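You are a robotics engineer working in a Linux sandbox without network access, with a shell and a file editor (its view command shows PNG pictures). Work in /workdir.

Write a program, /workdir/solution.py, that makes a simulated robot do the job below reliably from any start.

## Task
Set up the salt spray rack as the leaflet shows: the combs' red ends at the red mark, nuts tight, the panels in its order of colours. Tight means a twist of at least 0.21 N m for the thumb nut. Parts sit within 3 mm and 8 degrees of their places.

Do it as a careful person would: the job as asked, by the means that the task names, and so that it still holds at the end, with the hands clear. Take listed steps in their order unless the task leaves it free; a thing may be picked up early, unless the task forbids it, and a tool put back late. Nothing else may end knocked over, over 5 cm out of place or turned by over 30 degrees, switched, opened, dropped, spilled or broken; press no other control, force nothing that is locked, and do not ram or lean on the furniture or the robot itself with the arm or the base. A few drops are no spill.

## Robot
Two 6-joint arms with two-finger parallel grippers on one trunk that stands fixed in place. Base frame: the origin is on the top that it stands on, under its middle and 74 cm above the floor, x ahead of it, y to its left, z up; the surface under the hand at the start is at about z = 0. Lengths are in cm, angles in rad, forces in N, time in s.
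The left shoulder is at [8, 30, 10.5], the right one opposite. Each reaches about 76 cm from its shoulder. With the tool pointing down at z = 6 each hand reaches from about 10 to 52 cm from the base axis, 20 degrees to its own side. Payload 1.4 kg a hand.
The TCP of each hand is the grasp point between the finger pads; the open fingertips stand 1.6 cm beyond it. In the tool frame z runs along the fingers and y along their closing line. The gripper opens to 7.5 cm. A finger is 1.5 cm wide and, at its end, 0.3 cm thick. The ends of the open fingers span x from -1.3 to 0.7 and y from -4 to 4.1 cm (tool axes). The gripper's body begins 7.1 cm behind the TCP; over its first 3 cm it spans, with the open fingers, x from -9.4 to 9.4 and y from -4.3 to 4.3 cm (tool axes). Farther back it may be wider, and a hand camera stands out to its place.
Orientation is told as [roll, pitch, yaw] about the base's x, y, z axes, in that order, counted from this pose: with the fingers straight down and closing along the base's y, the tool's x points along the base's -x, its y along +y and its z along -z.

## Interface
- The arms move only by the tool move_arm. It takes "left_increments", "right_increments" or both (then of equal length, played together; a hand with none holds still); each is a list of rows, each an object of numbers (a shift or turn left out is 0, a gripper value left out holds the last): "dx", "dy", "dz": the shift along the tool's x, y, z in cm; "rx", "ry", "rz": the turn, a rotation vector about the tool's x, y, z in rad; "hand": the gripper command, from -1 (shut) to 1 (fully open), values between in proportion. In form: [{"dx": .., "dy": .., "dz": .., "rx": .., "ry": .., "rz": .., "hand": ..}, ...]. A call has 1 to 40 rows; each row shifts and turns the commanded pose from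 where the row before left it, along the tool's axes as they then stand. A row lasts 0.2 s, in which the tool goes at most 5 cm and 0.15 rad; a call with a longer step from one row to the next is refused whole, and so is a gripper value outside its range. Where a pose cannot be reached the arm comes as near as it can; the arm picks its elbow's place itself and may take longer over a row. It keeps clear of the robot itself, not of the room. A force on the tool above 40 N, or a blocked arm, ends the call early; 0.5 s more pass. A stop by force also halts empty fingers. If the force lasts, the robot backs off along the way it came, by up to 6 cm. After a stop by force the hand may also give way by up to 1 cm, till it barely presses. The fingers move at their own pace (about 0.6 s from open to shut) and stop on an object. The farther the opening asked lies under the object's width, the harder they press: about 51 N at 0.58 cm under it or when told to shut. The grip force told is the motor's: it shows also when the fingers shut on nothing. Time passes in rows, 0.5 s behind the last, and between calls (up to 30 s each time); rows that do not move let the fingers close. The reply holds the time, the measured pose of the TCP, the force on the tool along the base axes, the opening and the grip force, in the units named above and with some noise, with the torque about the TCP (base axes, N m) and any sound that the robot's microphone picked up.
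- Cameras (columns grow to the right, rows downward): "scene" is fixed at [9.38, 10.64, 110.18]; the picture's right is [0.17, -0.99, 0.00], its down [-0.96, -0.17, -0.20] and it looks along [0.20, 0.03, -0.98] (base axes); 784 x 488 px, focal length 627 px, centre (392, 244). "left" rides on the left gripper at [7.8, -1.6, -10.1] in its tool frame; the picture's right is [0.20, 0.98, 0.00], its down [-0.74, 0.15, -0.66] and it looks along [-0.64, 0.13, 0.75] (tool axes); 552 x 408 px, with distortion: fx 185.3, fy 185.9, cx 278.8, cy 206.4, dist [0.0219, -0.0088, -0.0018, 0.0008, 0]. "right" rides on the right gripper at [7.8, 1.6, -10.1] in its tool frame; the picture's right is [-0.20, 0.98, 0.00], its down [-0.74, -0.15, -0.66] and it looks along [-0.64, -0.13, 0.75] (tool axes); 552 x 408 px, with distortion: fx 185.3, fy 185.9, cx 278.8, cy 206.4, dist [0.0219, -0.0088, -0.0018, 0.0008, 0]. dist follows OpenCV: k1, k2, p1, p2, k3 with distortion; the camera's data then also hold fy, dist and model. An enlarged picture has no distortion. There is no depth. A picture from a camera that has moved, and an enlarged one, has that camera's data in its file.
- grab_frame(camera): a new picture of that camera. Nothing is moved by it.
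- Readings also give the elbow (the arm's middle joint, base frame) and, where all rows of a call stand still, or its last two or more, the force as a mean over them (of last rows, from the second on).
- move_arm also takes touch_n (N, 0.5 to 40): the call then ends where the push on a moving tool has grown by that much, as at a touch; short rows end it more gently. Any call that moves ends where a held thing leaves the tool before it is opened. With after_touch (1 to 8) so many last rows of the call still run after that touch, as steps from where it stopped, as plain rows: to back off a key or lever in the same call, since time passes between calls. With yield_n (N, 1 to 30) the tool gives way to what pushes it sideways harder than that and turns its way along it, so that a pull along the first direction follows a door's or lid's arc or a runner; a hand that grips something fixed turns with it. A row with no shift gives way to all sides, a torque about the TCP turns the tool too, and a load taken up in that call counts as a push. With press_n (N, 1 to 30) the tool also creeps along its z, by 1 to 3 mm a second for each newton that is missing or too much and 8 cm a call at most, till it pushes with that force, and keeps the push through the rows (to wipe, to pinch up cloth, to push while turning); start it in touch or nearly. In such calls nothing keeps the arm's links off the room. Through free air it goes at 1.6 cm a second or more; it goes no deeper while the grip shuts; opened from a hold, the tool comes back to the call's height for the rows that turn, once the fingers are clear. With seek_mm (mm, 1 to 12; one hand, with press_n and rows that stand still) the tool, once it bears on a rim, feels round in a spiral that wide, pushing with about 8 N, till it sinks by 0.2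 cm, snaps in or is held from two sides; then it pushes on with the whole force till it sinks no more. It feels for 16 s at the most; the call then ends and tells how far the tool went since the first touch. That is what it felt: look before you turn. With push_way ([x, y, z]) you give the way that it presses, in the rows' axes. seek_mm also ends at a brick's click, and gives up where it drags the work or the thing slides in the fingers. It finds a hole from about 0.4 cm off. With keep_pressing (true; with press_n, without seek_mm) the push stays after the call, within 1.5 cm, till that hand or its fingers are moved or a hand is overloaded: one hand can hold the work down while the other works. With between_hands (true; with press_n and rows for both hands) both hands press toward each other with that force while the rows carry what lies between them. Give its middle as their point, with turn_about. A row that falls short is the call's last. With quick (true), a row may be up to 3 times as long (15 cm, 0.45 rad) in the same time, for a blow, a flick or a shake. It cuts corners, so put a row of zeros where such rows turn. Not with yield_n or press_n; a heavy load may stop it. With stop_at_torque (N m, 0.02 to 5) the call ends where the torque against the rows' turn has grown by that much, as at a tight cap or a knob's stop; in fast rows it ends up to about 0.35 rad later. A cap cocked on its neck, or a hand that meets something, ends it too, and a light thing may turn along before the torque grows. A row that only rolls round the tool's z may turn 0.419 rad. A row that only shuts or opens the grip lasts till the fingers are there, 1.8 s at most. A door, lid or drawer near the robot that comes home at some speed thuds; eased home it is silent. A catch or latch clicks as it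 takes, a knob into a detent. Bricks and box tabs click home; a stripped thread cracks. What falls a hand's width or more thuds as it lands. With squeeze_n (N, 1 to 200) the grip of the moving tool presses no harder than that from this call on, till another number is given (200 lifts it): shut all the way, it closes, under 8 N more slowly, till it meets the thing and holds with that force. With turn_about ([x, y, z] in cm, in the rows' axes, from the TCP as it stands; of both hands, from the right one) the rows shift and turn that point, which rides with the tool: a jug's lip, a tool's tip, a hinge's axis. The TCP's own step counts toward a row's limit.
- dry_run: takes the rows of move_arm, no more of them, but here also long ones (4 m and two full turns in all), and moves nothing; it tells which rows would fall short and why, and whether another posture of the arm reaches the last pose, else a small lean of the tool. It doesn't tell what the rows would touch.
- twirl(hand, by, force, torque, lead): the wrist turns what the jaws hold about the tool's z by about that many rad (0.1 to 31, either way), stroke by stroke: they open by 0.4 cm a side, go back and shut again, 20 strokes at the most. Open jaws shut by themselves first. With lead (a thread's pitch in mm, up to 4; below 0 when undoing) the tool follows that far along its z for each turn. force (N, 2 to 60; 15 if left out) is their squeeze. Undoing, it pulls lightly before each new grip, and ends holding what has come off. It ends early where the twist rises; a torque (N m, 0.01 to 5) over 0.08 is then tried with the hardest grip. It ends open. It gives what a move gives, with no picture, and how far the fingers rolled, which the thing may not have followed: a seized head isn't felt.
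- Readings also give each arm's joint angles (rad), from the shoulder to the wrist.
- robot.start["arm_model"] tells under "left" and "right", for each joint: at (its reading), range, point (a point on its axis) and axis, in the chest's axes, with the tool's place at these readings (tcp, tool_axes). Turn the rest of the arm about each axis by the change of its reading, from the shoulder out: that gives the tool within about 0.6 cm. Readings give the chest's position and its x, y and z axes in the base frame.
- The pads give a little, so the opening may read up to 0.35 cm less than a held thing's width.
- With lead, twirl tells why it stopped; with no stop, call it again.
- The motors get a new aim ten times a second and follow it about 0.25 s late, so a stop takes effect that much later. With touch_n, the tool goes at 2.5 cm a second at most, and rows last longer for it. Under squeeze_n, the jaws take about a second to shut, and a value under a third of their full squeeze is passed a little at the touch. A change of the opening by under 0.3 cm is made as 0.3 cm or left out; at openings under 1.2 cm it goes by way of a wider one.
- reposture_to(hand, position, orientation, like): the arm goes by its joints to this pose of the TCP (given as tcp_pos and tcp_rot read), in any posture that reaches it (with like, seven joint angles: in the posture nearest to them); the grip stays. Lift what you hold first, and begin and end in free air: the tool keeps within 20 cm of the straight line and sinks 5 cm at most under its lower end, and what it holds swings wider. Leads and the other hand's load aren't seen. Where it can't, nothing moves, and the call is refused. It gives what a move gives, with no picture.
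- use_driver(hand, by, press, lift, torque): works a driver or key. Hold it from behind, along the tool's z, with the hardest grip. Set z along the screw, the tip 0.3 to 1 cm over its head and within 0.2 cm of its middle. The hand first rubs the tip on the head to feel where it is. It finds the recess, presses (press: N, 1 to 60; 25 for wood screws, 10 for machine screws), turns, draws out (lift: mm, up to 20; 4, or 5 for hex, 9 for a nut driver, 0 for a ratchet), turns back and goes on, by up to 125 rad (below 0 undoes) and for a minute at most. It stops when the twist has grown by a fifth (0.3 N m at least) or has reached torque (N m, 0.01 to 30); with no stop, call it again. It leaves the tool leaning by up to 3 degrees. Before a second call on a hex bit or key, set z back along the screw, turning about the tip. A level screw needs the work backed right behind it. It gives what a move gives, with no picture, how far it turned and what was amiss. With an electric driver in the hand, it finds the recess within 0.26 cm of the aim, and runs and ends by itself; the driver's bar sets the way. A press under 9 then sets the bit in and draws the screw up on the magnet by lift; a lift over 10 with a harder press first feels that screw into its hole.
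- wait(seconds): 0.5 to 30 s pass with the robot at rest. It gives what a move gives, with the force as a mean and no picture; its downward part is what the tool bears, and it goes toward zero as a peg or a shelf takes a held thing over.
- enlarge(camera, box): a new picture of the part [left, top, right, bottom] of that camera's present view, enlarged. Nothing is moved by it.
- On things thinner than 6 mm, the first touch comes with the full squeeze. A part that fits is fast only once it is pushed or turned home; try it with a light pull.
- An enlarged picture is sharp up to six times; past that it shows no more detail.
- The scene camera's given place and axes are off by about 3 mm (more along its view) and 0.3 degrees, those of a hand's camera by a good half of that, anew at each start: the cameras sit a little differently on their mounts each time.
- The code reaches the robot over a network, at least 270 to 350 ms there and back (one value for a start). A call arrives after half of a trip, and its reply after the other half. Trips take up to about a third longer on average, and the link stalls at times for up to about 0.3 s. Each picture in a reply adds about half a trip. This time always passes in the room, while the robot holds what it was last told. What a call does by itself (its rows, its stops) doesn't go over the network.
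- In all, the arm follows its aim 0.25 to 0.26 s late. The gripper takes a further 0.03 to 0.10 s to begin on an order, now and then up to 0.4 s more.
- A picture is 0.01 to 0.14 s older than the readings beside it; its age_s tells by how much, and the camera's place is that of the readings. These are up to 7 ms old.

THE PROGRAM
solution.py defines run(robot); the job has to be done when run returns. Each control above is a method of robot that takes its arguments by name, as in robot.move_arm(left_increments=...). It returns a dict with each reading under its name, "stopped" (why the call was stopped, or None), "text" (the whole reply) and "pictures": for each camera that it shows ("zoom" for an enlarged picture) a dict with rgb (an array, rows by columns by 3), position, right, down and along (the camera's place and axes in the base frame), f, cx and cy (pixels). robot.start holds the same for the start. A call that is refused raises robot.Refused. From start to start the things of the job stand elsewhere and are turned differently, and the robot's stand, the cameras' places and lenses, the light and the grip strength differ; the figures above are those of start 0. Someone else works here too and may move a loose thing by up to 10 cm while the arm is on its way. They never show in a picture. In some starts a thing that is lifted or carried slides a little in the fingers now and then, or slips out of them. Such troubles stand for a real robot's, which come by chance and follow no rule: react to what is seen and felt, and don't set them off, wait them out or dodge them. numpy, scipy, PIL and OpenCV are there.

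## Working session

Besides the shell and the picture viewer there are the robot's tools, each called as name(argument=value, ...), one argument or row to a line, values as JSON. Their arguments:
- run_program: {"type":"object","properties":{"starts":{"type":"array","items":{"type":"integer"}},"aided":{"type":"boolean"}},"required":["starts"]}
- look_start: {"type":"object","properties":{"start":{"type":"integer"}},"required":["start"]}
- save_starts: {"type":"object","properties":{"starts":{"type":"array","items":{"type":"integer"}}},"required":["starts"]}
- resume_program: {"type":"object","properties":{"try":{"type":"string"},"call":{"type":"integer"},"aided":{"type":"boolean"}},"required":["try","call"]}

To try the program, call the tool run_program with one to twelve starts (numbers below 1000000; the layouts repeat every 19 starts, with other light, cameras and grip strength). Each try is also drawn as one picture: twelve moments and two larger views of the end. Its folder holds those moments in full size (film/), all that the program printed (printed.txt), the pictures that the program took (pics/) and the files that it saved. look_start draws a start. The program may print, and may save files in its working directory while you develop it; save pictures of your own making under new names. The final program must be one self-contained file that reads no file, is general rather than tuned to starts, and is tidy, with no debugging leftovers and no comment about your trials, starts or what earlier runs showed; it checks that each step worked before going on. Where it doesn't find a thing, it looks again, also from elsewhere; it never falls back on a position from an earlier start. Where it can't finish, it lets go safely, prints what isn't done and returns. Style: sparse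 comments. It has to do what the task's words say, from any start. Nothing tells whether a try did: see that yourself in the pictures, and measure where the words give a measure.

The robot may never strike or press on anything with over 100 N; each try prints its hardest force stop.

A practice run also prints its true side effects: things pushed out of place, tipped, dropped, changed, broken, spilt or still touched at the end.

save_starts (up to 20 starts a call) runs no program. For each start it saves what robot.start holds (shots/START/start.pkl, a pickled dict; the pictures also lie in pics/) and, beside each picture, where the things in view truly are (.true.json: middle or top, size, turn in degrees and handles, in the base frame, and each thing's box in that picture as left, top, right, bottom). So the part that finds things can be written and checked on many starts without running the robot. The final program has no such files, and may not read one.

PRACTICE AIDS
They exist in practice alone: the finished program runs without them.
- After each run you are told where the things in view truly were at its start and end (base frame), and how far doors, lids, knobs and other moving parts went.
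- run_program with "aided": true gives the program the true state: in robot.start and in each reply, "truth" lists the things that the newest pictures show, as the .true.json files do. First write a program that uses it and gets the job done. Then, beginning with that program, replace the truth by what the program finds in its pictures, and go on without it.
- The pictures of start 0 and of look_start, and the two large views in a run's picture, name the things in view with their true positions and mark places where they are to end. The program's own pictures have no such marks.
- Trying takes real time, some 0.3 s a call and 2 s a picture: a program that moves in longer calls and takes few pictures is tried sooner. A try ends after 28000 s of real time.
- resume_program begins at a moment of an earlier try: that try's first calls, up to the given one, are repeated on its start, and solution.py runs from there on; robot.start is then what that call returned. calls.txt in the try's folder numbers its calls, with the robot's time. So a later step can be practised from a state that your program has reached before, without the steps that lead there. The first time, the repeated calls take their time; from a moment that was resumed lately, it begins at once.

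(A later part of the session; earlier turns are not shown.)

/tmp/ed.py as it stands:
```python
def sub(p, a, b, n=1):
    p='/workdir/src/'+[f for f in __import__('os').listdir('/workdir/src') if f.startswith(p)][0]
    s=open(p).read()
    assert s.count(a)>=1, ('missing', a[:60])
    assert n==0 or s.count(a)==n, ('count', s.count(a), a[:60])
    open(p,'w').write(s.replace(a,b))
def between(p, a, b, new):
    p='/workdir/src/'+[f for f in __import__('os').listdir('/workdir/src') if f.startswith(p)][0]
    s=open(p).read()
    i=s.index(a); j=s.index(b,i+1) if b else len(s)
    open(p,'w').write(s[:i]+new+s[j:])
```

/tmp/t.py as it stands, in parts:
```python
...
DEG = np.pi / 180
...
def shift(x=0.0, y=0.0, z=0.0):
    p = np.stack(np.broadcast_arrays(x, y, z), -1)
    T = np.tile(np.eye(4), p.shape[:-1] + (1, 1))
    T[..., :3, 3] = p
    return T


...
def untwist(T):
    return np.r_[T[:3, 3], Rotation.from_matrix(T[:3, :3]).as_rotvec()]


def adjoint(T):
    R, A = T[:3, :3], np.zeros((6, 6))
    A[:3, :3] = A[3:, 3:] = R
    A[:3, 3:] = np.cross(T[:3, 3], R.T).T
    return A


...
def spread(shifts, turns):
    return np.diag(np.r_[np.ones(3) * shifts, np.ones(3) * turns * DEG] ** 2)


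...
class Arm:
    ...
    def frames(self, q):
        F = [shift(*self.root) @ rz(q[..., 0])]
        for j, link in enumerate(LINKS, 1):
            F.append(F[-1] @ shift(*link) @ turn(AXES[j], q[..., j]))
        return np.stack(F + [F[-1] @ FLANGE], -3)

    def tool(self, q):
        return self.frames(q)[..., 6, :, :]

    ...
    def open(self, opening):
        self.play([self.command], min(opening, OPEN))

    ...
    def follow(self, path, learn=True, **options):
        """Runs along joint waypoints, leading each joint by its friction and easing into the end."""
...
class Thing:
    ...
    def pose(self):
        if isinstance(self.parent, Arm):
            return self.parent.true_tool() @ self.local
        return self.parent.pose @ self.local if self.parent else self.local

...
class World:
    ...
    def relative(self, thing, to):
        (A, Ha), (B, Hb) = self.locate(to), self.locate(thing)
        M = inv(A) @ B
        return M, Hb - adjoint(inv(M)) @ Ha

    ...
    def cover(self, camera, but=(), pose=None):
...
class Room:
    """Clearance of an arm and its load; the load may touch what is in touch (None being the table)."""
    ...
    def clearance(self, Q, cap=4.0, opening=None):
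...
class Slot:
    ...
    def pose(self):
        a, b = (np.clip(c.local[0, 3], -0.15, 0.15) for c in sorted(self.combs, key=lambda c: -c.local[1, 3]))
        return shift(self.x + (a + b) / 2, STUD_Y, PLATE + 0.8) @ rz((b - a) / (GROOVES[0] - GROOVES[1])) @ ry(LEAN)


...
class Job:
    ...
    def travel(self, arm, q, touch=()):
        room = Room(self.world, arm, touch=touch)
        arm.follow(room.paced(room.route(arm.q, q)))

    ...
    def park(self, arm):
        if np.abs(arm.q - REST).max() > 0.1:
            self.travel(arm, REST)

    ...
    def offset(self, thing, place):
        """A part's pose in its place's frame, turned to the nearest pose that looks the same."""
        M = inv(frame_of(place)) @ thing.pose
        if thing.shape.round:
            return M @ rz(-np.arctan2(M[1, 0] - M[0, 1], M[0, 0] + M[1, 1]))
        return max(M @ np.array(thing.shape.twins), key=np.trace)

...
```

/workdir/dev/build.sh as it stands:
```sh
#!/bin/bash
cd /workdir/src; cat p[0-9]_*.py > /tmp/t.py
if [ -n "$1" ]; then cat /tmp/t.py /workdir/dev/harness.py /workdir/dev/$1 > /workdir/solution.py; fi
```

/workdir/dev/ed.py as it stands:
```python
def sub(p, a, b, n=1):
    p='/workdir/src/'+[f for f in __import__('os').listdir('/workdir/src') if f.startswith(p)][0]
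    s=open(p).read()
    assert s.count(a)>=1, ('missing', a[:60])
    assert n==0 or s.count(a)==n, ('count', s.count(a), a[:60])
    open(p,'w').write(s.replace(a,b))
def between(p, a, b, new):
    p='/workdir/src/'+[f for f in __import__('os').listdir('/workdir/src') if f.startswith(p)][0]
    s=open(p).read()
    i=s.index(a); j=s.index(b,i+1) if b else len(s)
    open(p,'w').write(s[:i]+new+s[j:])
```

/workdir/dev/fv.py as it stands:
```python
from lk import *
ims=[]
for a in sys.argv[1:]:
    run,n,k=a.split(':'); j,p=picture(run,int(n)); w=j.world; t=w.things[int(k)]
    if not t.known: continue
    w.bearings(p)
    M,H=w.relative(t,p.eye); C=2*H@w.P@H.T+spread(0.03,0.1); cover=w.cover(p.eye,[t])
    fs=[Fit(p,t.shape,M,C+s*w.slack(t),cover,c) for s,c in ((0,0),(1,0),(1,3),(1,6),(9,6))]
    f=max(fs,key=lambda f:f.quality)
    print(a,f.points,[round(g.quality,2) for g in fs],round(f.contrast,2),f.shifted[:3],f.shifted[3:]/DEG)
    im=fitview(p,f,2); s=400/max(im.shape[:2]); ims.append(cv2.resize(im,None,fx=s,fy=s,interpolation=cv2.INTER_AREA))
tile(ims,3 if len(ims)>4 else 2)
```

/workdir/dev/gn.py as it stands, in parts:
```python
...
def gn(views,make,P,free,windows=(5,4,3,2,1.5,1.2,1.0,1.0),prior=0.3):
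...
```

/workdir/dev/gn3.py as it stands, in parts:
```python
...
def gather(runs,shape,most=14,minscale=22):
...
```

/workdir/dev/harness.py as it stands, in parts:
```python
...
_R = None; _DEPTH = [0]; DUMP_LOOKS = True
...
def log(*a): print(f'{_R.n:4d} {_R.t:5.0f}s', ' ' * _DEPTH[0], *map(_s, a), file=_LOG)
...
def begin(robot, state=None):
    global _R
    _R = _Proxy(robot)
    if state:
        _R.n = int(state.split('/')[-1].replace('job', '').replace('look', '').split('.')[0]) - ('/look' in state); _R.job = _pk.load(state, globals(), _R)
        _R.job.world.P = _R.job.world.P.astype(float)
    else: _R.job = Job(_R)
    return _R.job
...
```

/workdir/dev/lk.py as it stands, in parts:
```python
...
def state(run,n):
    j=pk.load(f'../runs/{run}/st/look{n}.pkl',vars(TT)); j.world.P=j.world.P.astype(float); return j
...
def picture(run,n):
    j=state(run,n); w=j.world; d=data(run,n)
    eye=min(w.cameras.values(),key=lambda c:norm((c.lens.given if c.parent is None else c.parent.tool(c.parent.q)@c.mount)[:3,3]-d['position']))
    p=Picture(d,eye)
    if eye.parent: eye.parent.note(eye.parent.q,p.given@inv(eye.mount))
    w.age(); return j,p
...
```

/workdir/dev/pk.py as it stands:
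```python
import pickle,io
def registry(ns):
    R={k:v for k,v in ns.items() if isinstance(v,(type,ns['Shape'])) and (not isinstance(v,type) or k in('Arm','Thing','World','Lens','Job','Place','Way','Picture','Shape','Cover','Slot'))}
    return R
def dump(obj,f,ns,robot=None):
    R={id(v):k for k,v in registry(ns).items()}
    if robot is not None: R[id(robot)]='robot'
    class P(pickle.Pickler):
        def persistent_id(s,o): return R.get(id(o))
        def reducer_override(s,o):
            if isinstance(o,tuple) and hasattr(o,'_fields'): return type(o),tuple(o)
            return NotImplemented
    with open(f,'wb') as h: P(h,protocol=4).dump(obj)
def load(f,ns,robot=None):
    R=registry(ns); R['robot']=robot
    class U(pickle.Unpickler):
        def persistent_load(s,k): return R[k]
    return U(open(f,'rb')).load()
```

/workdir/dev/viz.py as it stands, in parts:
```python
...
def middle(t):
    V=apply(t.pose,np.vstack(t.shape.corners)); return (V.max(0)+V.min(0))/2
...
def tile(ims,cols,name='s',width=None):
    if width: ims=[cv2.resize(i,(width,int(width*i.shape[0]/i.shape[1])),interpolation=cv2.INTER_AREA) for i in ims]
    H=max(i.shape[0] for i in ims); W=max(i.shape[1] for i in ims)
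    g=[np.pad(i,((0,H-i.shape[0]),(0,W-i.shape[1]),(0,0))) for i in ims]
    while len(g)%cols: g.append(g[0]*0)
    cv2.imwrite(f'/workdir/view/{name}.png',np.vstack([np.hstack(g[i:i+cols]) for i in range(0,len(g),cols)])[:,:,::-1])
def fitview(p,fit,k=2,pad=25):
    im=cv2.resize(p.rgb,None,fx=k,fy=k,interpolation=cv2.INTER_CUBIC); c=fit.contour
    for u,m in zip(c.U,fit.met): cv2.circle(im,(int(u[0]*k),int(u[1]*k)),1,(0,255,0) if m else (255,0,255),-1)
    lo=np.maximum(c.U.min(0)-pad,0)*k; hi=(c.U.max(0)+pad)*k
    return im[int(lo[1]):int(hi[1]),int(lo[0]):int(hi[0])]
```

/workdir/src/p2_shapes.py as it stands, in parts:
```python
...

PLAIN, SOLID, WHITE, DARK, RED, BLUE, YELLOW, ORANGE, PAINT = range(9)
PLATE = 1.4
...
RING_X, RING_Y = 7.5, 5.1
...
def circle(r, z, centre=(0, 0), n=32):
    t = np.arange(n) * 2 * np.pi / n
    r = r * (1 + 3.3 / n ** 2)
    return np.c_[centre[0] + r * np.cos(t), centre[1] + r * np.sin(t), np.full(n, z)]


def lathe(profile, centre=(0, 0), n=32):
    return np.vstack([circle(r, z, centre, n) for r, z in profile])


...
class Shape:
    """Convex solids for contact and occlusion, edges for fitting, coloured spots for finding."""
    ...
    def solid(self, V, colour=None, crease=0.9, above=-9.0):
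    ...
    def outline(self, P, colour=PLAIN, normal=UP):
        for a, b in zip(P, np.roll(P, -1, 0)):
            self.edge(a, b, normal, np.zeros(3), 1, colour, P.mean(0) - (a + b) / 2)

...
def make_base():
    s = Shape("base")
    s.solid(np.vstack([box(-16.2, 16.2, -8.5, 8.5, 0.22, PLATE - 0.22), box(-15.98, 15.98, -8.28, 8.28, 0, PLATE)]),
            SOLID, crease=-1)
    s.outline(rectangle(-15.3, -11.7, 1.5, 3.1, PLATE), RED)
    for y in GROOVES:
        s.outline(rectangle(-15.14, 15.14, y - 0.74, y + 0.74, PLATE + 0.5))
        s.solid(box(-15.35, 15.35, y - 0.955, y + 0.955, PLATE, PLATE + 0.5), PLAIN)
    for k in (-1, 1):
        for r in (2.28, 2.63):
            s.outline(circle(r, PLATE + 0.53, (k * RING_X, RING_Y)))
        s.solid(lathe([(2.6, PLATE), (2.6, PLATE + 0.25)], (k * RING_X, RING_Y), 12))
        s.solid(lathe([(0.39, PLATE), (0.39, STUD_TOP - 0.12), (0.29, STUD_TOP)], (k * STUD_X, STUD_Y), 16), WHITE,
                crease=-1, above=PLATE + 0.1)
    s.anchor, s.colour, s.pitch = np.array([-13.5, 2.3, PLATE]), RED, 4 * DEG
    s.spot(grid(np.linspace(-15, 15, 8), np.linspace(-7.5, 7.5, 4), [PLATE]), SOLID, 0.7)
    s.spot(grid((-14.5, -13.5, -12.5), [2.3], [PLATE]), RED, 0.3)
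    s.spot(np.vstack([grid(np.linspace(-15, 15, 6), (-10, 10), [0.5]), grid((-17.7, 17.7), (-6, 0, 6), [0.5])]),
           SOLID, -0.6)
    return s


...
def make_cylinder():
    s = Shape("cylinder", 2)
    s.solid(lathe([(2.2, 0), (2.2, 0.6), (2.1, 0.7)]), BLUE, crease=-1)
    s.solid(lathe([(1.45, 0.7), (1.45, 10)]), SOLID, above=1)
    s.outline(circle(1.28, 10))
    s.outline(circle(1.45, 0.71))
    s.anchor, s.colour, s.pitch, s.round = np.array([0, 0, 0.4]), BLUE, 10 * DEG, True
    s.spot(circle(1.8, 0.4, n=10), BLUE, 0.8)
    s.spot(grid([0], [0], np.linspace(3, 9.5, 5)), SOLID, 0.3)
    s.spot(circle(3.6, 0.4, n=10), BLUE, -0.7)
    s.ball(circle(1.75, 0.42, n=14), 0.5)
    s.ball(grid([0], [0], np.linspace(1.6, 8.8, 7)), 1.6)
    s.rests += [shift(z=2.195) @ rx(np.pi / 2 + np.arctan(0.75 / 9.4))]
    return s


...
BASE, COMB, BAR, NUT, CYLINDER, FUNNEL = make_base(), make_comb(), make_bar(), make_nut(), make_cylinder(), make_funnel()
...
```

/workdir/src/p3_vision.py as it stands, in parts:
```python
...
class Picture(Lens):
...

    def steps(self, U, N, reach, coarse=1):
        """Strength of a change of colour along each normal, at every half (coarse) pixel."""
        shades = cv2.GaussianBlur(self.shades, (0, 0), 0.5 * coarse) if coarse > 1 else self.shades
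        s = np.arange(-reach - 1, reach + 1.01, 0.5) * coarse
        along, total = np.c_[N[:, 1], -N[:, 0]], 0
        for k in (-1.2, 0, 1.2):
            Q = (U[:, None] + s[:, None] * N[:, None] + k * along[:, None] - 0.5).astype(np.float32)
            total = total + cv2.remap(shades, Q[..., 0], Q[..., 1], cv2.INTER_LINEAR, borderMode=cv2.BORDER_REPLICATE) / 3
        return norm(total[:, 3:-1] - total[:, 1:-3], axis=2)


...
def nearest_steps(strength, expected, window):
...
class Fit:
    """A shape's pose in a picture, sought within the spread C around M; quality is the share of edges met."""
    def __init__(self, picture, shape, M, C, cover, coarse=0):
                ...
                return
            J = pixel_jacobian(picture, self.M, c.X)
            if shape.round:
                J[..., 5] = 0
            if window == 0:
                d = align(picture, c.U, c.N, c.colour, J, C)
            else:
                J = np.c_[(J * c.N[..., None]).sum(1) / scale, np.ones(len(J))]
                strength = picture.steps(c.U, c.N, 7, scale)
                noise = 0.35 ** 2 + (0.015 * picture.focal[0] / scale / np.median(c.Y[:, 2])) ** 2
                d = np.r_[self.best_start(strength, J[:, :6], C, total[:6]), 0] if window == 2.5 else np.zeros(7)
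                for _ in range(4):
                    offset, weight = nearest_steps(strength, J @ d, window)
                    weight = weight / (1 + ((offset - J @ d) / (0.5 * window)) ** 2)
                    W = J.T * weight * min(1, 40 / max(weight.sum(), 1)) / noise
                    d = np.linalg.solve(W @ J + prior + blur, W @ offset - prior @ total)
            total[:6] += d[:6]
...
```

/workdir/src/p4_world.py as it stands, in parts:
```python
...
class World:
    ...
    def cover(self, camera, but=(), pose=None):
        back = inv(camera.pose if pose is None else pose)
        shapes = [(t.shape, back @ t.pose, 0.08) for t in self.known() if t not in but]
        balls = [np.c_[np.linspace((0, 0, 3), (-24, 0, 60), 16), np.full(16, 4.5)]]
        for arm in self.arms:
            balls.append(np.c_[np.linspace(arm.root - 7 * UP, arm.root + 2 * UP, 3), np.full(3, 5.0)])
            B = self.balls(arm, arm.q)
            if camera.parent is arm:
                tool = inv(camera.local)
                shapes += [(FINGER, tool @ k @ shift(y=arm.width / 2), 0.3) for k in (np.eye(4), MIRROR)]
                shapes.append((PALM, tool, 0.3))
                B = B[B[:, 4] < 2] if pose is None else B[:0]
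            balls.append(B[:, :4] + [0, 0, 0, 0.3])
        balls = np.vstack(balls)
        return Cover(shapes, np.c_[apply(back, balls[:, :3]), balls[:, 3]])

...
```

View /workdir/view/s.png

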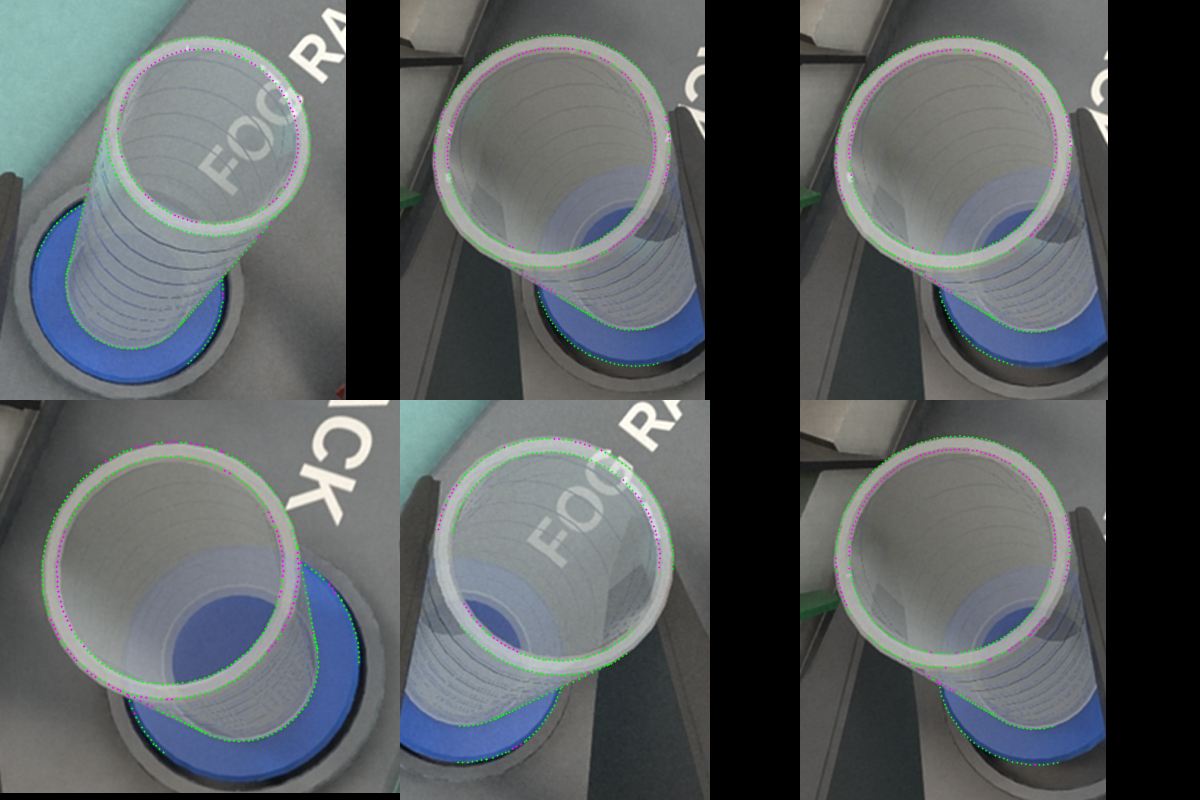

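```bash
cd /workdir/dev; export OMP_NUM_THREADS=1 OPENBLAS_NUM_THREADS=1; cat > b1.py <<'E'
from lk import *
run,k=sys.argv[1],int(sys.argv[2]); ims=[]
for n in map(int,sys.argv[3:]):
    j,p=picture(run,n); w=j.world; t=w.things[k]
    pre=inv(w.base.pose)@t.pose
    Ms=[]
    for u in (w.base,t):
        M,H=w.relative(u,p.eye); cover=w.cover(p.eye,[u]); C=2*H@w.P@H.T+spread(0.03,0.1)
        A=adjoint(inv(M)@inv(p.eye.pose)@t.pose); C=C+A@spread(0.15,0.2)@A.T
        f=max([Fit(p,u.shape,M,C,cover,c) for c in (0,4,4)],key=lambda f:f.quality); Ms.append(f)
        if u is w.base: im=fitview(p,f,1,200); ims.append(im)
    R=inv(Ms[0].M)@Ms[1].M
    B=inv(M)@Ms[0].M if 0 else None
    print(n,'prior',pre[:3,3],'fit',R[:3,3],'q',round(Ms[0].quality,2),Ms[0].points,round(Ms[1].quality,2),'sd',np.sqrt(np.diag((lambda A:A@Ms[0].noise@A.T)(adjoint(inv(R)))))[:3])
tile(ims[:4],2,width=552)
E
python b1.py 027_start4 6 364 412 415 366 375 384 390 392 401 405;  cp ../view/s.png /tmp/s1.png; python b1.py 027_start4 5 335 337 345 349; cp /tmp/s1.png ../view/s.png
```

```text
364 prior [7.11 5.08 5.44] fit [7.12 5.07 5.27] q 0.87 116 0.73 sd [0.09 0.09 0.15]
412 prior [7.48 5.14 2.26] fit [7.63 5.12 2.28] q 0.85 163 0.65 sd [0.01 0.02 0.08]
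415 prior [7.32 4.95 1.69] fit [7.15 5.06 1.85] q 0.87 175 0.68 sd [0.01 0.02 0.08]
366 prior [7.51 4.71 1.78] fit [7.56 4.51 1.87] q 0.78 158 0.65 sd [0.01 0.01 0.07]
375 prior [7.52 5.07 1.92] fit [7.68 5.04 1.86] q 0.83 163 0.65 sd [0.01 0.01 0.08]
384 prior [7.41 5.02 2.24] fit [7.23 5.07 2.27] q 0.87 187 0.66 sd [0.01 0.02 0.08]
390 prior [7.02 4.78 1.84] fit [6.94 4.94 1.43] q 0.83 143 0.67 sd [0.02 0.01 0.09]
392 prior [6.94 4.86 1.63] fit [6.84 4.92 1.85] q 0.87 173 0.67 sd [0.01 0.01 0.08]
401 prior [7.53 5.08 2.16] fit [7.7  4.89 2.25] q 0.84 156 0.66 sd [0.01 0.02 0.07]
405 prior [7.51 5.11 2.21] fit [7.84 5.18 2.26] q 0.83 150 0.65 sd [0.01 0.02 0.08]
335 prior [-7.21  5.19  5.93] fit [-7.3   4.99  5.81] q 0.89 28 0.83 sd [0.15 0.16 0.28]
337 prior [-7.6   5.09  2.42] fit [-7.59  5.11  2.11] q 0.78 69 0.82 sd [0.02 0.04 0.18]
345 prior [-7.34  5.08  1.24] fit [-7.55  5.08  1.24] q 0.9 105 0.79 sd [0.03 0.03 0.15]
349 prior [-7.54  5.17  1.3 ] fit [-7.54  5.12  1.28] q 0.93 257 0.8 sd [0.01 0.01 0.04]
```

View /workdir/view/s.png

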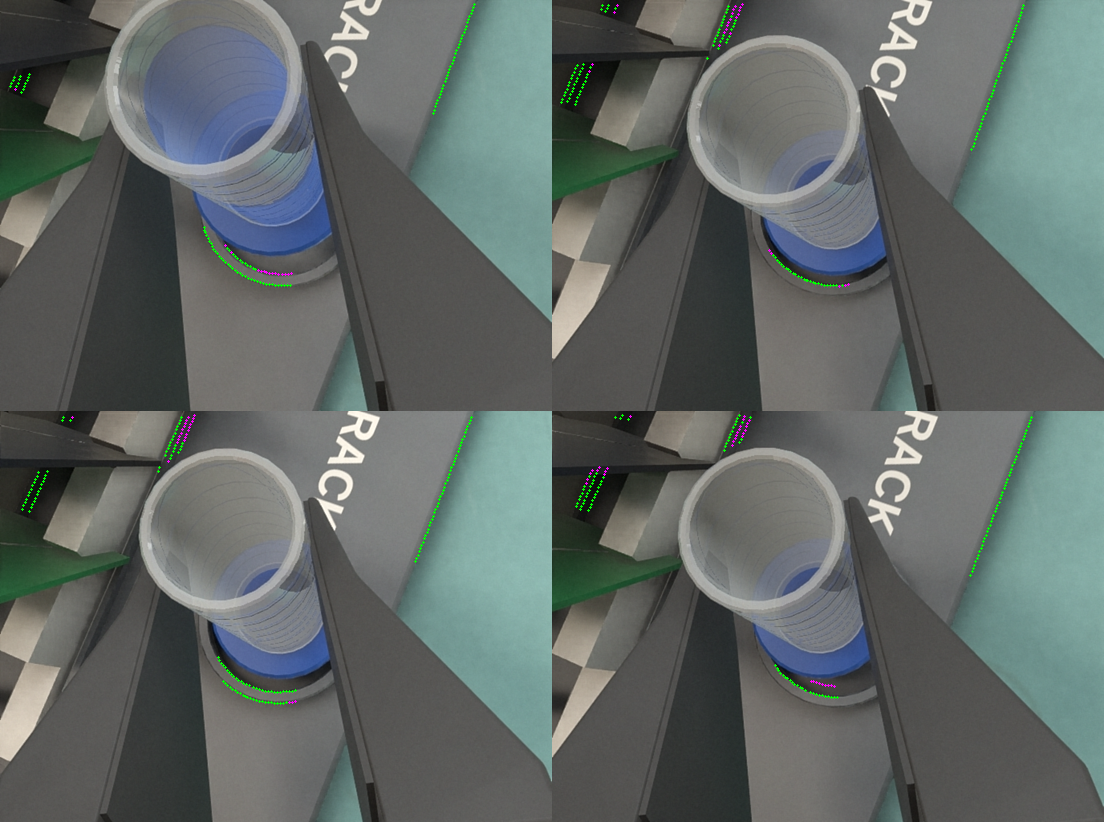

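```bash
cd /workdir/dev; export OMP_NUM_THREADS=1 OPENBLAS_NUM_THREADS=1; python - <<'E'
from ed import *
sub('p2','PLAIN, SOLID, WHITE, DARK, RED, BLUE, YELLOW, ORANGE, PAINT = range(9)','LIGHTER, DARKER, PLAIN, SOLID, WHITE, DARK, RED, BLUE, YELLOW, ORANGE, PAINT = range(-2, 9)')
sub('p2','''        for r in (2.28, 2.63):
            s.outline(circle(r, PLATE + 0.53, (k * RING_X, RING_Y)))''','''        for r, inside in ((2.28, DARKER), (2.63, LIGHTER)):
            s.outline(circle(r, PLATE + 0.53, (k * RING_X, RING_Y)), inside)''')
sub('p2','y - 0.74, y + 0.74, PLATE + 0.5))','y - 0.74, y + 0.74, PLATE + 0.5), DARKER)')
sub('p2','s.outline(circle(1.28, 10))','s.outline(circle(1.25, 10), DARKER)')
sub('p3','def steps(self, U, N, reach, coarse=1):','def steps(self, U, N, reach, coarse=1, colour=PLAIN):')
sub('p3','''        return norm(total[:, 3:-1] - total[:, 1:-3], axis=2)
''','''        change = total[:, 3:-1] - total[:, 1:-3]
        inward = np.reshape(np.select([colour == LIGHTER, colour == DARKER], [1, -1], 0), (-1, 1))
        return norm(change, axis=2) * np.where(inward * change[..., 0] < 0, 0.05, 1)
''')
sub('p3','picture.steps(c.U, c.N, 7, scale)','picture.steps(c.U, c.N, 7, scale, c.colour)')
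sub('p4','shift(y=arm.width / 2), 0.3) for k','shift(y=arm.width / 2), 0.18) for k')
E
./build.sh; python b1.py 027_start4 6 364 412 415 366 375 384 390 392 401 405; cat > gn4.py <<'E'
from gn3 import *
def mkcyl(R,h,b,r,ri,top):
    s=Shape('c'); s.round=True
    s.solid(lathe([(R,0),(R,h-b),(R-b,h)]),BLUE,crease=-1); s.solid(lathe([(r,h),(r,top)]),SOLID,above=1); s.outline(circle(ri,top)); s.outline(circle(r,h+.01)); return s
V=gather(['027_start4'],CYLINDER,16,15)
P,Ms=gn(V,mkcyl,dict(R=2.2,h=.7,b=.1,r=1.45,ri=1.25,top=10),['h','b','r','ri'],windows=(3,3,2,2,1.5,1.2))
P,Ms=gn(V,mkcyl,dict(R=2.2,h=.7,b=.1,r=1.45,ri=1.25,top=10),['R','h','b','r','ri'],windows=(3,3,2,2,1.5,1.2))
E
python gn4.py
```

```text
364 prior [7.11 5.08 5.44] fit [7.12 5.13 5.53] q 0.82 127 0.93 sd [0.1  0.1  0.14]
412 prior [7.48 5.14 2.26] fit [7.28 5.17 2.32] q 0.61 216 0.98 sd [0.01 0.01 0.08]
415 prior [7.32 4.95 1.69] fit [7.16 5.08 1.88] q 0.7 204 0.98 sd [0.01 0.01 0.08]
366 prior [7.51 4.71 1.78] fit [7.27 4.54 1.91] q 0.65 194 0.96 sd [0.01 0.01 0.07]
375 prior [7.52 5.07 1.92] fit [7.39 5.06 1.88] q 0.64 207 0.98 sd [0.01 0.01 0.08]
384 prior [7.41 5.02 2.24] fit [7.23 5.1  2.3 ] q 0.63 205 0.96 sd [0.01 0.01 0.08]
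390 prior [7.02 4.78 1.84] fit [6.97 5.03 1.92] q 0.71 172 0.97 sd [0.01 0.01 0.09]
392 prior [6.94 4.86 1.63] fit [6.86 4.96 1.89] q 0.65 205 0.97 sd [0.01 0.01 0.08]
401 prior [7.53 5.08 2.16] fit [7.41 4.9  1.92] q 0.68 205 0.97 sd [0.01 0.01 0.07]
405 prior [7.51 5.11 2.21] fit [7.55 5.21 2.31] q 0.72 172 0.97 sd [0.01 0.01 0.07]
[0.97 0.98 0.97 0.88 0.96 0.95]
h=0.479(0.110) b=-0.042(0.017) r=1.482(0.018) ri=1.269(0.016)
[0.72 0.67 0.72 0.84 0.84 0.9 ]
R=2.042(0.215) h=0.884(0.289) b=-0.149(0.215) r=1.456(0.053) ri=1.254(0.047)
```

```bash
cd /workdir/dev; export OMP_NUM_THREADS=1 OPENBLAS_NUM_THREADS=1; cat > b2.py <<'E'
from lk import *
import re
rows=[]
for run in ('027_start4','027_start9','027_start16'):
    ns=[int(l.split()[0]) for l in open(f'../runs/{run}/log.txt') if '= watch' in l][::9]
    for n in ns:
        try: j,p=picture(run,n)
        except Exception: continue
        w=j.world; M,H=w.relative(w.base,p.eye); f=Fit(p,BASE,M,2*H@w.P@H.T+spread(0.03,0.1),w.cover(p.eye,[w.base]))
        if f.points<25: continue
        c=f.contour; st=p.steps(c.U,c.N,7); off,wt=nearest_steps(st,np.zeros(len(c.U)),1.0); met=(np.abs(off)<1.2)&(wt>0.1)
        E=BASE.edges[c.edge]; kind=np.where(np.abs(E[:,2]-PLATE-.53)<1e-3,np.where(E[:,13]==DARKER,0,1),np.where(E[:,13]==DARKER,2,np.where(E[:,13]==PLAIN,3,4)))
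        rows+=list(zip(kind,met,f.met))
R=np.array(rows,float)
for k,name in enumerate(['ring in','ring out','groove in','plain','other']): print(name,(R[:,0]==k).sum(),R[R[:,0]==k,1:].mean(0))
E
python b2.py; python fv.py 027_start4:412:1 027_start4:375:1 027_start9:145:1 027_start16:190:1
```

```text
ring in 738 [0.95 0.89]
ring out 880 [0.92 0.78]
groove in 3670 [0.9  0.39]
plain 9550 [0.91 0.84]
other 4074 [0.94 0.9 ]
027_start4:412:1 212 [np.float64(0.6), np.float64(0.59), np.float64(0.62), np.float64(0.3), np.float64(0.29)] 1.0 [0.18 0.04 0.07] [ 0.5   0.28 -0.17]
027_start4:375:1 215 [np.float64(0.6), np.float64(0.63), np.float64(0.67), np.float64(0.3), np.float64(0.55)] 1.0 [0.19 0.05 0.18] [ 0.48  0.28 -0.02]
027_start9:145:1 900 [np.float64(0.76), np.float64(0.77), np.float64(0.78), np.float64(0.32), np.float64(0.31)] 0.95 [-0.1  -0.05 -0.01] [0.02 0.03 0.34]
027_start16:190:1 772 [np.float64(0.69), np.float64(0.7), np.float64(0.7), np.float64(0.69), np.float64(0.7)] 0.6 [ 0.01  0.04 -0.01] [-0.14 -0.17  0.04]
```

View /workdir/view/s.png

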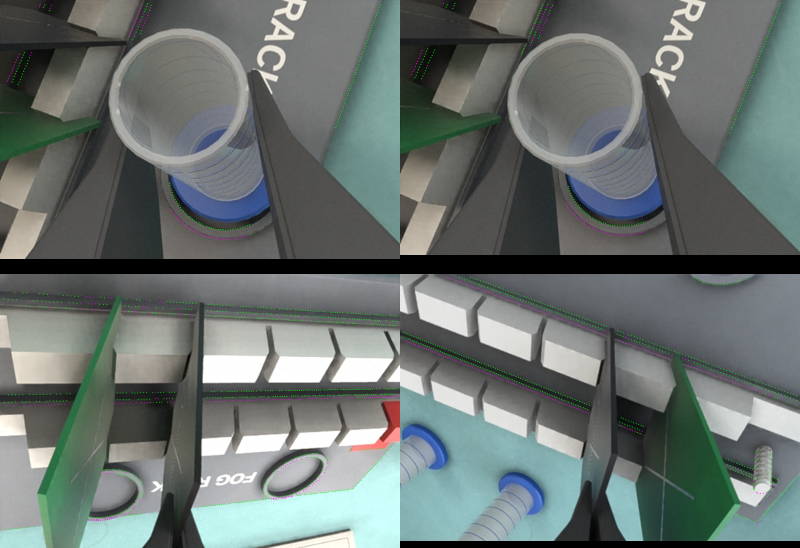

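```bash
cd /workdir/dev; export OMP_NUM_THREADS=1 OPENBLAS_NUM_THREADS=1; python - <<'E'
from ed import *
sub('p2','y - 0.74, y + 0.74, PLATE + 0.5), DARKER)','y - 0.74, y + 0.74, PLATE + 0.5))')
E
./build.sh; cat > fin.py <<'E'
from lk import *
for run in sys.argv[1:]:
    f=max(glob.glob(f'../runs/{run}/st/job*.pkl'),key=lambda f:int(f.split('job')[-1][:-4])); j=pk.load(f,vars(TT)); print(run,'base',j.base.pose[:3,3],np.arctan2(j.base.pose[1,0],j.base.pose[0,0])/DEG)
    for t,p in j.placed.items():
        if t.known: d=untwist(j.offset(t,p)); print('  ',t,d[:3],d[3:]/DEG,'middle',middle(t))
E
python fin.py 027_start4 027_start16; awk '$1>=149 && $1<=192' ../runs/027_start4/log.txt | grep -E "touch|= watch|open|insert|leave" | cut -c1-120; grep -B12 -m1 "leave TROUBLE\|^.*grasp TROUBLE" ../runs/027_start10/log.txt | cut -c1-150
```

```text
027_start4 base [30.83 21.87  0.04] -88.30924147779477
   comb [ 0.05 -0.02  0.01] [ 0.24 -0.02 -0.07] middle [29.32 21.77  3.05]
   comb [ 0.03 -0.01  0.02] [-0.11 -0.02 -0.02] middle [24.93 21.67  3.09]
   green panel [-0.06 -0.11 -0.02] [-0.37  2.71  0.25] middle [27.35 12.35  6.86]
   black panel [-0.04 -0.42 -0.03] [-0.16  2.68  0.12] middle [26.92 15.83  6.86]
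   blue panel [-0.12  0.22 -0.02] [-0.29  2.87  0.13] middle [27.46 19.4   6.88]
   gold panel [-0.07  0.15 -0.  ] [-0.25  2.69  0.28] middle [27.29 22.85  6.89]
   red panel [-0.08  0.13  0.  ] [-0.06  3.07 -0.29] middle [27.15 26.33  6.89]
   silver panel [-0.08 -0.12 -0.05] [-0.06  2.94  0.1 ] middle [26.79 29.85  6.86]
   cylinder [-0.09  0.03  0.02] [-0.25 -0.04  0.  ] middle [35.74 29.6   6.44]
027_start16 base [19.93 -2.7   0.04] 86.10675727955235
   comb [-0.01  0.05  0.04] [ 0.17 -0.02 -0.1 ] middle [21.39 -2.81  3.07]
   comb [-0.02 -0.03  0.02] [-0.42  0.09 -0.15] middle [25.85 -3.13  3.03]
   green panel [-0.02 -0.17 -0.03] [0.07 2.8  0.02] middle [24.47  6.39  6.84]
   black panel [ 0.01 -0.07 -0.09] [0.07 2.91 0.07] middle [24.14  2.92  6.76]
   blue panel [-0.04 -0.2  -0.  ] [-0.05  2.89  0.19] middle [24.01 -0.6   6.84]
   gold panel [-0.04 -0.24 -0.05] [0.02 2.97 0.14] middle [23.82 -4.11  6.78]
 151   246s      = watch True [ 0.01 -0.12  0.02] [ 0.14 -0.02 -0.14] sd [0.03 0.05 0.08] [0.27 0.14 0.15]
 151   246s    leave left black panel18 place(base [ 3.99 -3.7   2.2 ])
 153   250s      open 2.26 -> 2.25
 155   252s      = watch True [ 0.05 -0.07  0.19] [-6.35  2.12  1.33] sd [0.04 0.07 0.1 ] [0.59 0.17 0.2 ]
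 157   258s     open 2.20 -> 2.24
 166   273s   insert* black panel18 place(base [ 4.  -3.7  2.2]) [0. 0. 0.]
 169   276s      = watch True [0.87 0.57 5.4 ] [ 2.19 -2.71 -1.07] sd [0.04 0.11 0.25] [1.2  0.31 0.24]
 171   281s      = watch True [0.09 0.21 2.42] [ 2.11 -0.86 -0.01] sd [0.03 0.09 0.23] [0.5  0.16 0.18]
 180   293s      = watch True [-0.12 -0.13  2.93] [0.13 0.33 0.04] sd [0.03 0.08 0.23] [0.46 0.14 0.15]
 185   302s      touch -1.07 [0.13 0.1  1.48] [-0.04 -0.58 -0.08] aim [0. 0. 0.]
 188   306s      = watch True [0.05 0.2  0.05] [-0.43  0.2  -0.38] sd [0.03 0.09 0.23] [0.48 0.17 0.22]
 188   306s    leave right black panel18 place(base [ 4.  -3.7  2.2])
 190   309s      open 2.26 -> 2.25
 192   311s      = watch True [-0.01  0.13  0.  ] [ 0.14  2.61 -0.03] sd [0.05 0.09 0.23] [0.48 0.2  0.19]
 121   203s     travel right [ 23.58 -30.29  24.22] [ -0. -29.   8.  -8.  -0.   0.]
 121   203s    grasp green panel16 way(0.9 left f32 t1 o2.2)
 122   204s     open 2.20 -> 2.21
 124   216s     travel left [20.01 21.48 11.9 ] [-102.   -4.   53.  -10.   46.  -32.]
 125   216s     look left  {leaflet0:True base1:True block2:True cylinder6:True comb7:True comb8:True red panel14:True blue panel15:True green panel16
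 126   216s     look left zoom {green panel16:True}
 127   220s     glide left [22.31 22.64 10.52] [-94.  -7.  58. -18.  51. -41.]
 128   220s     look left zoom {green panel16:True}
 129   223s     glide left [23.3  23.04  9.79] [-90.  -9.  60. -23.  54. -46.]
 133   231s     settle 11.47
 134   232s     open 2.20 -> 2.21
 135   234s     glide left [20.68 22.54 11.02] [-99.  -6.  55. -13.  46. -32.]
 135   234s    grasp TROUBLE the fingers do not get round the green panel
```

```bash
cd /workdir/dev; export OMP_NUM_THREADS=1 OPENBLAS_NUM_THREADS=1; python - <<'E'
from lk import *
run='027_start4'
ns=sorted(int(f.split('look')[-1][:-4]) for f in glob.glob(f'../runs/{run}/st/look*.pkl'))
for n in [n for n in ns if 188<n<262]:
    j=state(run,n); t=j.world.things[18]
    if t.parent is j.base: print(n,t.local[:3,3],end='; ')
E
awk '$1>=147 && $1<=156' ../runs/027_start4/log.txt | grep -E "glide" | cut -c1-120; awk '$1>=192 && $1<=222' ../runs/027_start4/log.txt | grep -E "glide|travel|insert|plan" | cut -c1-120;python lk.py 027_start4 151r 155r; cp ../view/s.png /tmp/a.png; python lk.py 027_start10 128 $(ls ../runs/027_start10/st | grep -o "look13[0-9]" | head -1 | cut -c5-)r; python -c "
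import cv2,numpy as np
cv2.imwrite('/workdir/view/s.png',np.vstack([cv2.imread('/tmp/a.png'),cv2.imread('/workdir/view/s.png')]))"
```

```text
192 [ 4.07 -3.51  2.25]; 196 [ 4.   -3.57  2.21]; 197 [ 4.   -3.57  2.21]; 199 [ 4.   -3.57  2.21]; 207 [ 4.   -3.57  2.21]; 209 [ 4.   -3.57  2.21]; 210 [ 3.83 -3.46  1.73]; 212 [ 3.8  -3.44  1.67]; 215 [ 3.81 -3.45  1.69]; 219 [ 3.82 -3.45  1.7 ]; 223 [ 3.86 -3.5   1.82]; 226 [ 3.86 -3.5   1.81]; 227 [ 3.86 -3.5   1.81]; 229 [ 3.86 -3.5   1.81]; 237 [ 3.86 -3.5   1.81]; 239 [ 3.86 -3.5   1.81]; 240 [ 3.86 -3.5   1.82]; 242 [ 3.91 -3.69  1.77]; 247 [ 3.91 -3.7   1.75]; 253 [ 3.92 -3.71  1.74]; 257 [ 3.92 -3.72  1.76]; 260 [ 3.93 -3.71  1.75]; 261 [ 3.93 -3.71  1.75];  149   244s     glide left [28.14 14.21 11.89] [-46.   8.   7. -14.  26.  44.]
 150   246s     glide left [28.11 14.6  11.08] [-45.   7.  10. -17.  26.  44.]
 154   252s      glide left [26.82 13.43 14.22] [-48.   8.   3.  -8.  26.  47.]
 192   311s  plan blue panel15 [1.55 way(0.2 left f12 t0 o2.2) [place(base [ 0.5 -3.7  2.2]) [0. 0. 0.]]]
 192   311s   plan blue panel15 [1.57 way(0.1 left f86 t0 o2.2) [place(base [ 0.5 -3.7  2.2]) [0. 0. 0.]]]
 193   317s     travel right [ 24.2  -30.22  24.12] [ -0. -28.   8.  -9.  -0.  -0.]
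 195   321s     travel left [24.04 59.52 16.83] [ 58.  11.  -8. -18.  -7. -39.]
 198   326s     glide left [25.5  60.5  11.66] [ 57.  13.   0. -30.  -6. -37.]
 200   328s     glide left [25.97 60.6  10.24] [ 56.  14.   3. -33.  -6. -37.]
 206   338s    glide left [25.67 60.22 13.47] [ 56.  14.  -5. -25.  -6. -36.]
 207   338s   plan blue panel15 [1.50 way(0.0 left f86 t0 o0.0) [place(base [ 0.5 -3.7  2.2]) [0. 0. 0.]]]
 207   338s   insert* blue panel15 place(base [ 0.5 -3.7  2.2]) [0. 0. 0.]
 208   345s     travel left [28.37 16.1  15.53] [-44.   5.   3.  -9.  27.  41.]
 211   349s     glide left [28.42 17.02 13.78] [-42.   4.   8. -13.  27.  40.]
 217   357s     glide left [28.39 17.83 11.55] [-40.   3.  15. -19.  26.  38.]
 218   359s     glide left [28.29 18.17 10.98] [-40.   1.  17. -21.  27.  37.]
 222   364s      glide left [27.19 17.12 14.07] [-43.   1.  10. -12.  26.  41.]
```

View /workdir/view/s.png

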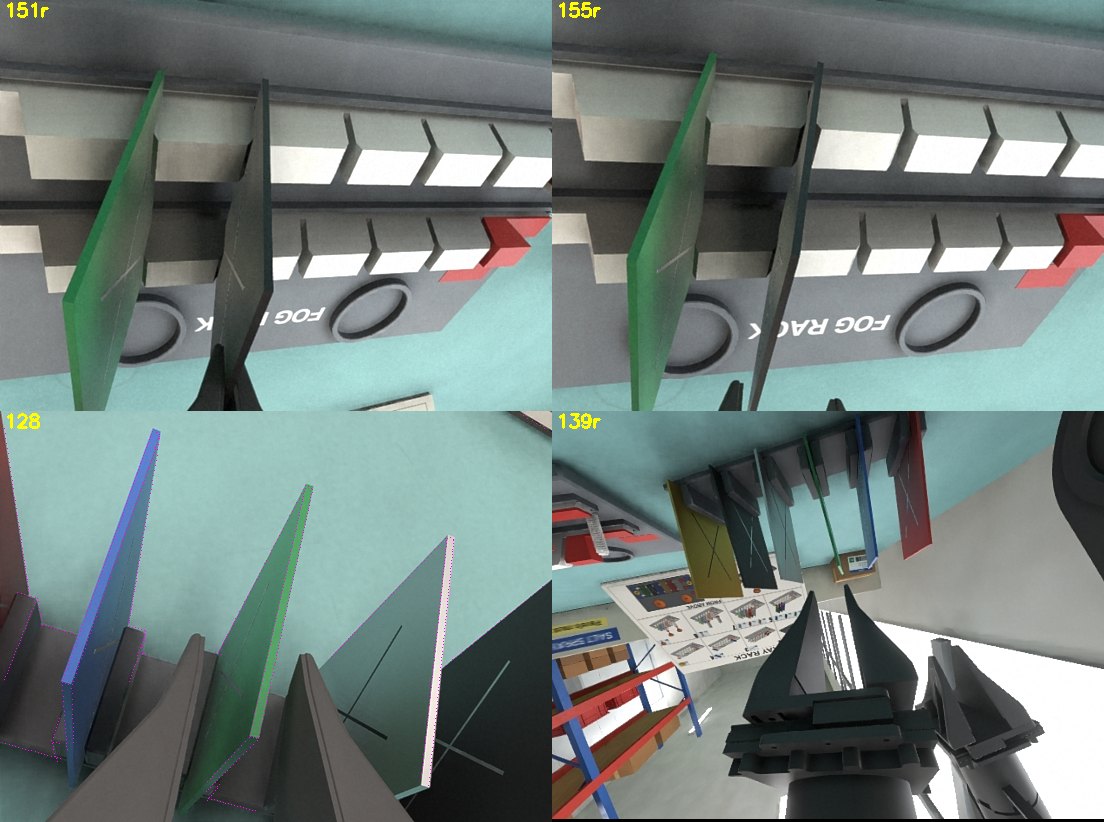

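```bash
cd /workdir/dev; export OMP_NUM_THREADS=1 OPENBLAS_NUM_THREADS=1; awk '$1>=136' ../runs/027_start10/log.txt | grep -E "glide|travel|settle|plan|TROUBLE" | cut -c1-110 | head -24; sed -n 129,134p ../runs/027_start10/calls.txt | cut -c1-200; ls ../runs/027_start10/film; python - <<'E'
from lk import *
j=state('027_start10',128); w=j.world; a=w.arms[0]
for q in (a.q, np.array([-90,-9,60,-23,54,-46])*DEG):
    F=a.frames(q); print(F[:,:3,3].round(1).tolist()); r=Room(w,a,without=w.things[16]); print(r.clearance(q,4.0,2.2))
E
```

```text
 136   243s     travel left [22.19 31.96 21.82] [ 24. -28.  12.  -4. -15.  -8.]
 138   251s     travel right [18.93 21.07 13.71] [ 88.  39. -32. -38. -50. -56.]
 141   254s     glide right [19.22 21.89 13.31] [ 88.  46. -43. -30. -51. -56.]
 143   256s     glide right [17.36 21.68 13.61] [ 90.  46. -44. -27. -51. -58.]
 147   260s     settle 67.78
 149   262s     glide right [17.38 21.51 13.62] [ 90.  46. -44. -27. -52. -58.]
 149   262s    grasp TROUBLE the fingers do not get round the green panel
 149   262s   pick TROUBLE the fingers do not get round the green panel
 149   262s   plan green panel16 [7.66 way(4.3 right f63 t1 o1.3) [place(base [ 7.55 -3.7   2.2 ]) [0. 0. 0.]]
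 150   263s     travel left [22.25 32.01 22.02] [ 24. -28.  12.  -4. -15.  -7.]
 152   265s     travel right [17.38 21.44 14.26] [ 90.  46. -46. -25. -52. -59.]
 155   268s     glide right [17.72 22.01 19.19] [ 88.  52. -71. -12. -47. -59.]
 160   273s     settle 217.39
 162   284s     glide right [19.05  2.99 53.07] [ 55.   1. -53. -25.  15. -78.]
 168   296s     settle 562.10
 172   307s     glide right [45.13 -7.52 40.08] [ 24.  26. -72.  -3.   2. -95.]
 172   307s    grasp TROUBLE the fingers do not get round the green panel
 172   307s   pick TROUBLE the fingers do not get round the green panel
 172   307s   plan green panel16 [7.82 way(4.4 right f72 t0 o1.3) [place(base [ 7.55 -3.7   2.2 ]) [0. 0. 0.]]
 173   308s     travel left [21.89 32.96 21.85] [ 30. -27.  12.  -3. -17.  -8.]
 176   320s     travel right [41.27 -6.63 41.19] [ 28.  20. -66.  -3.   1. -97.]
 178   320s    grasp TROUBLE the green panel is not where it was
 178   320s   pick TROUBLE the green panel is not where it was
129 222.8 s move_arm
130 224.8 s move_arm
131 226.8 s move_arm
132 228.8 s move_arm
133 230.9 s move_arm
134 231.9 s move_arm
00_0s.png
01_14s.png
02_36s.png
03_62s.png
04_78s.png
05_102s.png
06_130s.png
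07_155s.png
08_186s.png
09_227s.png
10_270s.png
11_321s.png
[[6.0, 30.0, 10.5], [5.9, 28.0, 10.5], [6.1, 31.4, 36.7], [4.6, 11.3, 21.6], [4.9, 15.2, 15.3], [4.9, 15.2, 15.3], [20.2, 21.2, 10.2]]
[1.38]
[[6.0, 30.0, 10.5], [6.0, 28.0, 10.5], [6.0, 32.1, 36.6], [6.0, 12.0, 21.3], [6.0, 15.5, 14.8], [6.0, 15.5, 14.8], [21.3, 21.6, 9.8]]
[0.99]
```

```bash
cd /workdir/dev; cat > e22.py <<'E'
def rows_to(arm, Q):
    T = arm.tool(np.vstack([arm.command, Q])); D = [untwist(d) for d in inv(T[:-1]) @ T[1:]]
    return [dict(zip(("dx", "dy", "dz", "rx", "ry", "rz"), map(float, d))) for d in D]
def run(robot):
    job = begin(robot, '/workdir/runs/027_start10/st/look128.pkl'); L, R = job.arms
    goal = np.array([-87, -11, 62, -26, 57, -50]) * DEG
    r = robot.dry_run(left_increments=rows_to(L, np.linspace(L.command, goal, 8)[1:])); print(r['text']); print({k: v for k, v in r.items() if k != 'text'})
    L.follow([goal]); print(_R.last['text'][:700]); print(L.q / DEG, L.command / DEG)
    L.follow([np.array([-102, -4, 53, -10, 46, -32]) * DEG]); print(_R.last['text'][:200])
    job.park(L)
    q = np.array([88, 39, -32, -38, -50, -56]) * DEG
    job.travel(R, q); print(_R.last['text'][:300]); print(R.q / DEG, R.command / DEG)
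    goal = np.array([88, 39, -28, -44, -50, -56]) * DEG
    r = robot.dry_run(right_increments=rows_to(R, np.linspace(R.command, goal, 8)[1:])); print(r['text'])
E
./build.sh e22.py
```

```text
(no output)
```

resume_program(
  try="027_start10",
  call=127,
)

```text
start 10: the program ran to its end; ended at 238 s after 6 calls; force stops 0; side effects: none; picture: runs/028_start10/film.png
truly, at the start (base frame, cm): rack base middle [30.9, -10.6, 2.5], turned -91.0 degrees; slotted comb middle [47.4, -1.1, 1.6], turned -91.0 degrees; clamp bar middle [24.1, -50.0, 0.5], turned -3.0 degrees; slotted comb middle [43.4, -21.7, 1.6], turned -87.0 degrees; clamp bar middle [45.1, -48.6, 0.5], turned 67.0 degrees; silver test panel middle [26.1, 19.5, 5.6], turned -73.0 degrees; red test panel middle [22.5, 31.0, 5.6], turned -73.0 degrees; gold test panel middle [28.5, 11.9, 5.6], turned -73.0 degrees; blue test panel middle [23.7, 27.2, 5.6], turned -73.0 degrees; black test panel middle [27.2, 16.0, 5.6], turned -73.0 degrees; green test panel middle [24.9, 23.3, 5.6], turned -73.0 degrees; fog cylinder middle [14.8, 2.9, 5.0], turned 15.0 degrees; fog funnel middle [22.7, -34.9, 3.9], turned -150.0 degrees; fog cylinder middle [14.2, -59.6, 5.0], turned 164.0 degrees; fog funnel middle [35.5, -58.2, 3.9], turned 49.0 degrees; thumb nut middle [17.2, -44.9, 0.8], turned -37.0 degrees
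truly, at the end (base frame, cm): rack base middle [30.9, -10.6, 2.5], turned -91.0 degrees; slotted comb middle [25.0, -10.6, 3.0], turned -91.0 degrees; clamp bar middle [24.1, -50.0, 0.5], turned -3.0 degrees; slotted comb middle [29.3, -10.7, 3.0], turned -91.0 degrees; clamp bar middle [45.1, -48.6, 0.5], turned 67.0 degrees; silver test panel middle [26.1, 19.5, 5.6], turned -73.0 degrees; red test panel middle [22.5, 31.0, 5.6], turned -73.0 degrees; gold test panel middle [28.5, 11.9, 5.6], turned -73.0 degrees; blue test panel middle [23.7, 27.2, 5.6], turned -73.0 degrees; black test panel middle [27.2, 16.0, 5.6], turned -73.0 degrees; green test panel middle [24.9, 23.3, 5.6], turned -73.0 degrees; fog funnel middle [22.7, -34.9, 3.9], turned -150.0 degrees; fog cylinder middle [14.2, -59.6, 5.0], turned 164.0 degrees; fog funnel middle [35.5, -58.2, 3.9], turned 49.0 degrees; thumb nut middle [17.2, -44.9, 0.8], turned -37.0 degrees; thumb nut middle [13.5, -52.9, 0.8], turned 121.0 degrees
every row is in reach
{'stopped': None, 'every row is in reach': '', 'pictures': {}}
t: 222.1
left_tcp_pos: [21.32, 22.28, 9.83]
left_tcp_rot: [0.389, 0.918, -2.288]
left_force: [-4.0, -3.6, 0.6]
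left_ft_torque: [0.02, 0.1, 0.15]
left_width: 2.21
left_grip_force: 0.1
left_joint angles: [1.518, -0.192, 0.0, 2.592, 1.178, 2.471, -0.749]
left_elbow: [5.81, 33.0, 36.4]
right_tcp_pos: [23.66, -30.13, 24.78]
right_tcp_rot: [-0.004, -0.503, -0.003]
right_force: [0.4, -0.3, -2.3]
right_ft_torque: [0.04, -0.07, 0.12]
right_width: 3.23
right_grip_force: 0.0
right_joint angles: [-0.003, -0.504, 0.0, 1.71, 1.435, 1.574, 0.0]
right_elbow: [-4.79, -30.0, 33.59]
left joints allow a turn about the tool's z of: [0.175, -0.698]
chest position: [-0.0, 0.01, 10.5]
chest axes: [[1.0, 0.0, 0.0], 
[-86.99 -10.96  58.51 -22.47  51.61 -42.94] [-86.87 -11.25  63.7  -27.27  59.09 -51.14]
t: 224.1
left_tcp_pos: [17.26, 19.56, 11.48]
left_tcp_rot: [0.36, 0.845, -2.299]
left_force: [4.6, 4.5, -1.4]
left_ft_torque: [-0.06, -0.04, -0.12]
left_width: 2.21
left_grip_force: 0.1
left_joint ang
t: 237.9
left_tcp_pos: [23.06, 32.07, 23.31]
left_tcp_rot: [-0.133, -0.436, 0.176]
left_force: [0.2, -2.7, -5.4]
left_ft_torque: [0.18, -0.07, -0.04]
left_width: 2.21
left_grip_force: 0.1
left_joint angles: [-0.262, -0.489, 0.0, 1.756, 1.45, 1.403, -0.079]
left_elbow: [-3.99, 27.33, 33.8]
right_tcp_
[ 87.91  38.78 -31.7  -38.42 -49.83 -56.21] [ 88.39  40.49 -33.36 -39.05 -50.94 -56.8 ]
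every row is in reach
```

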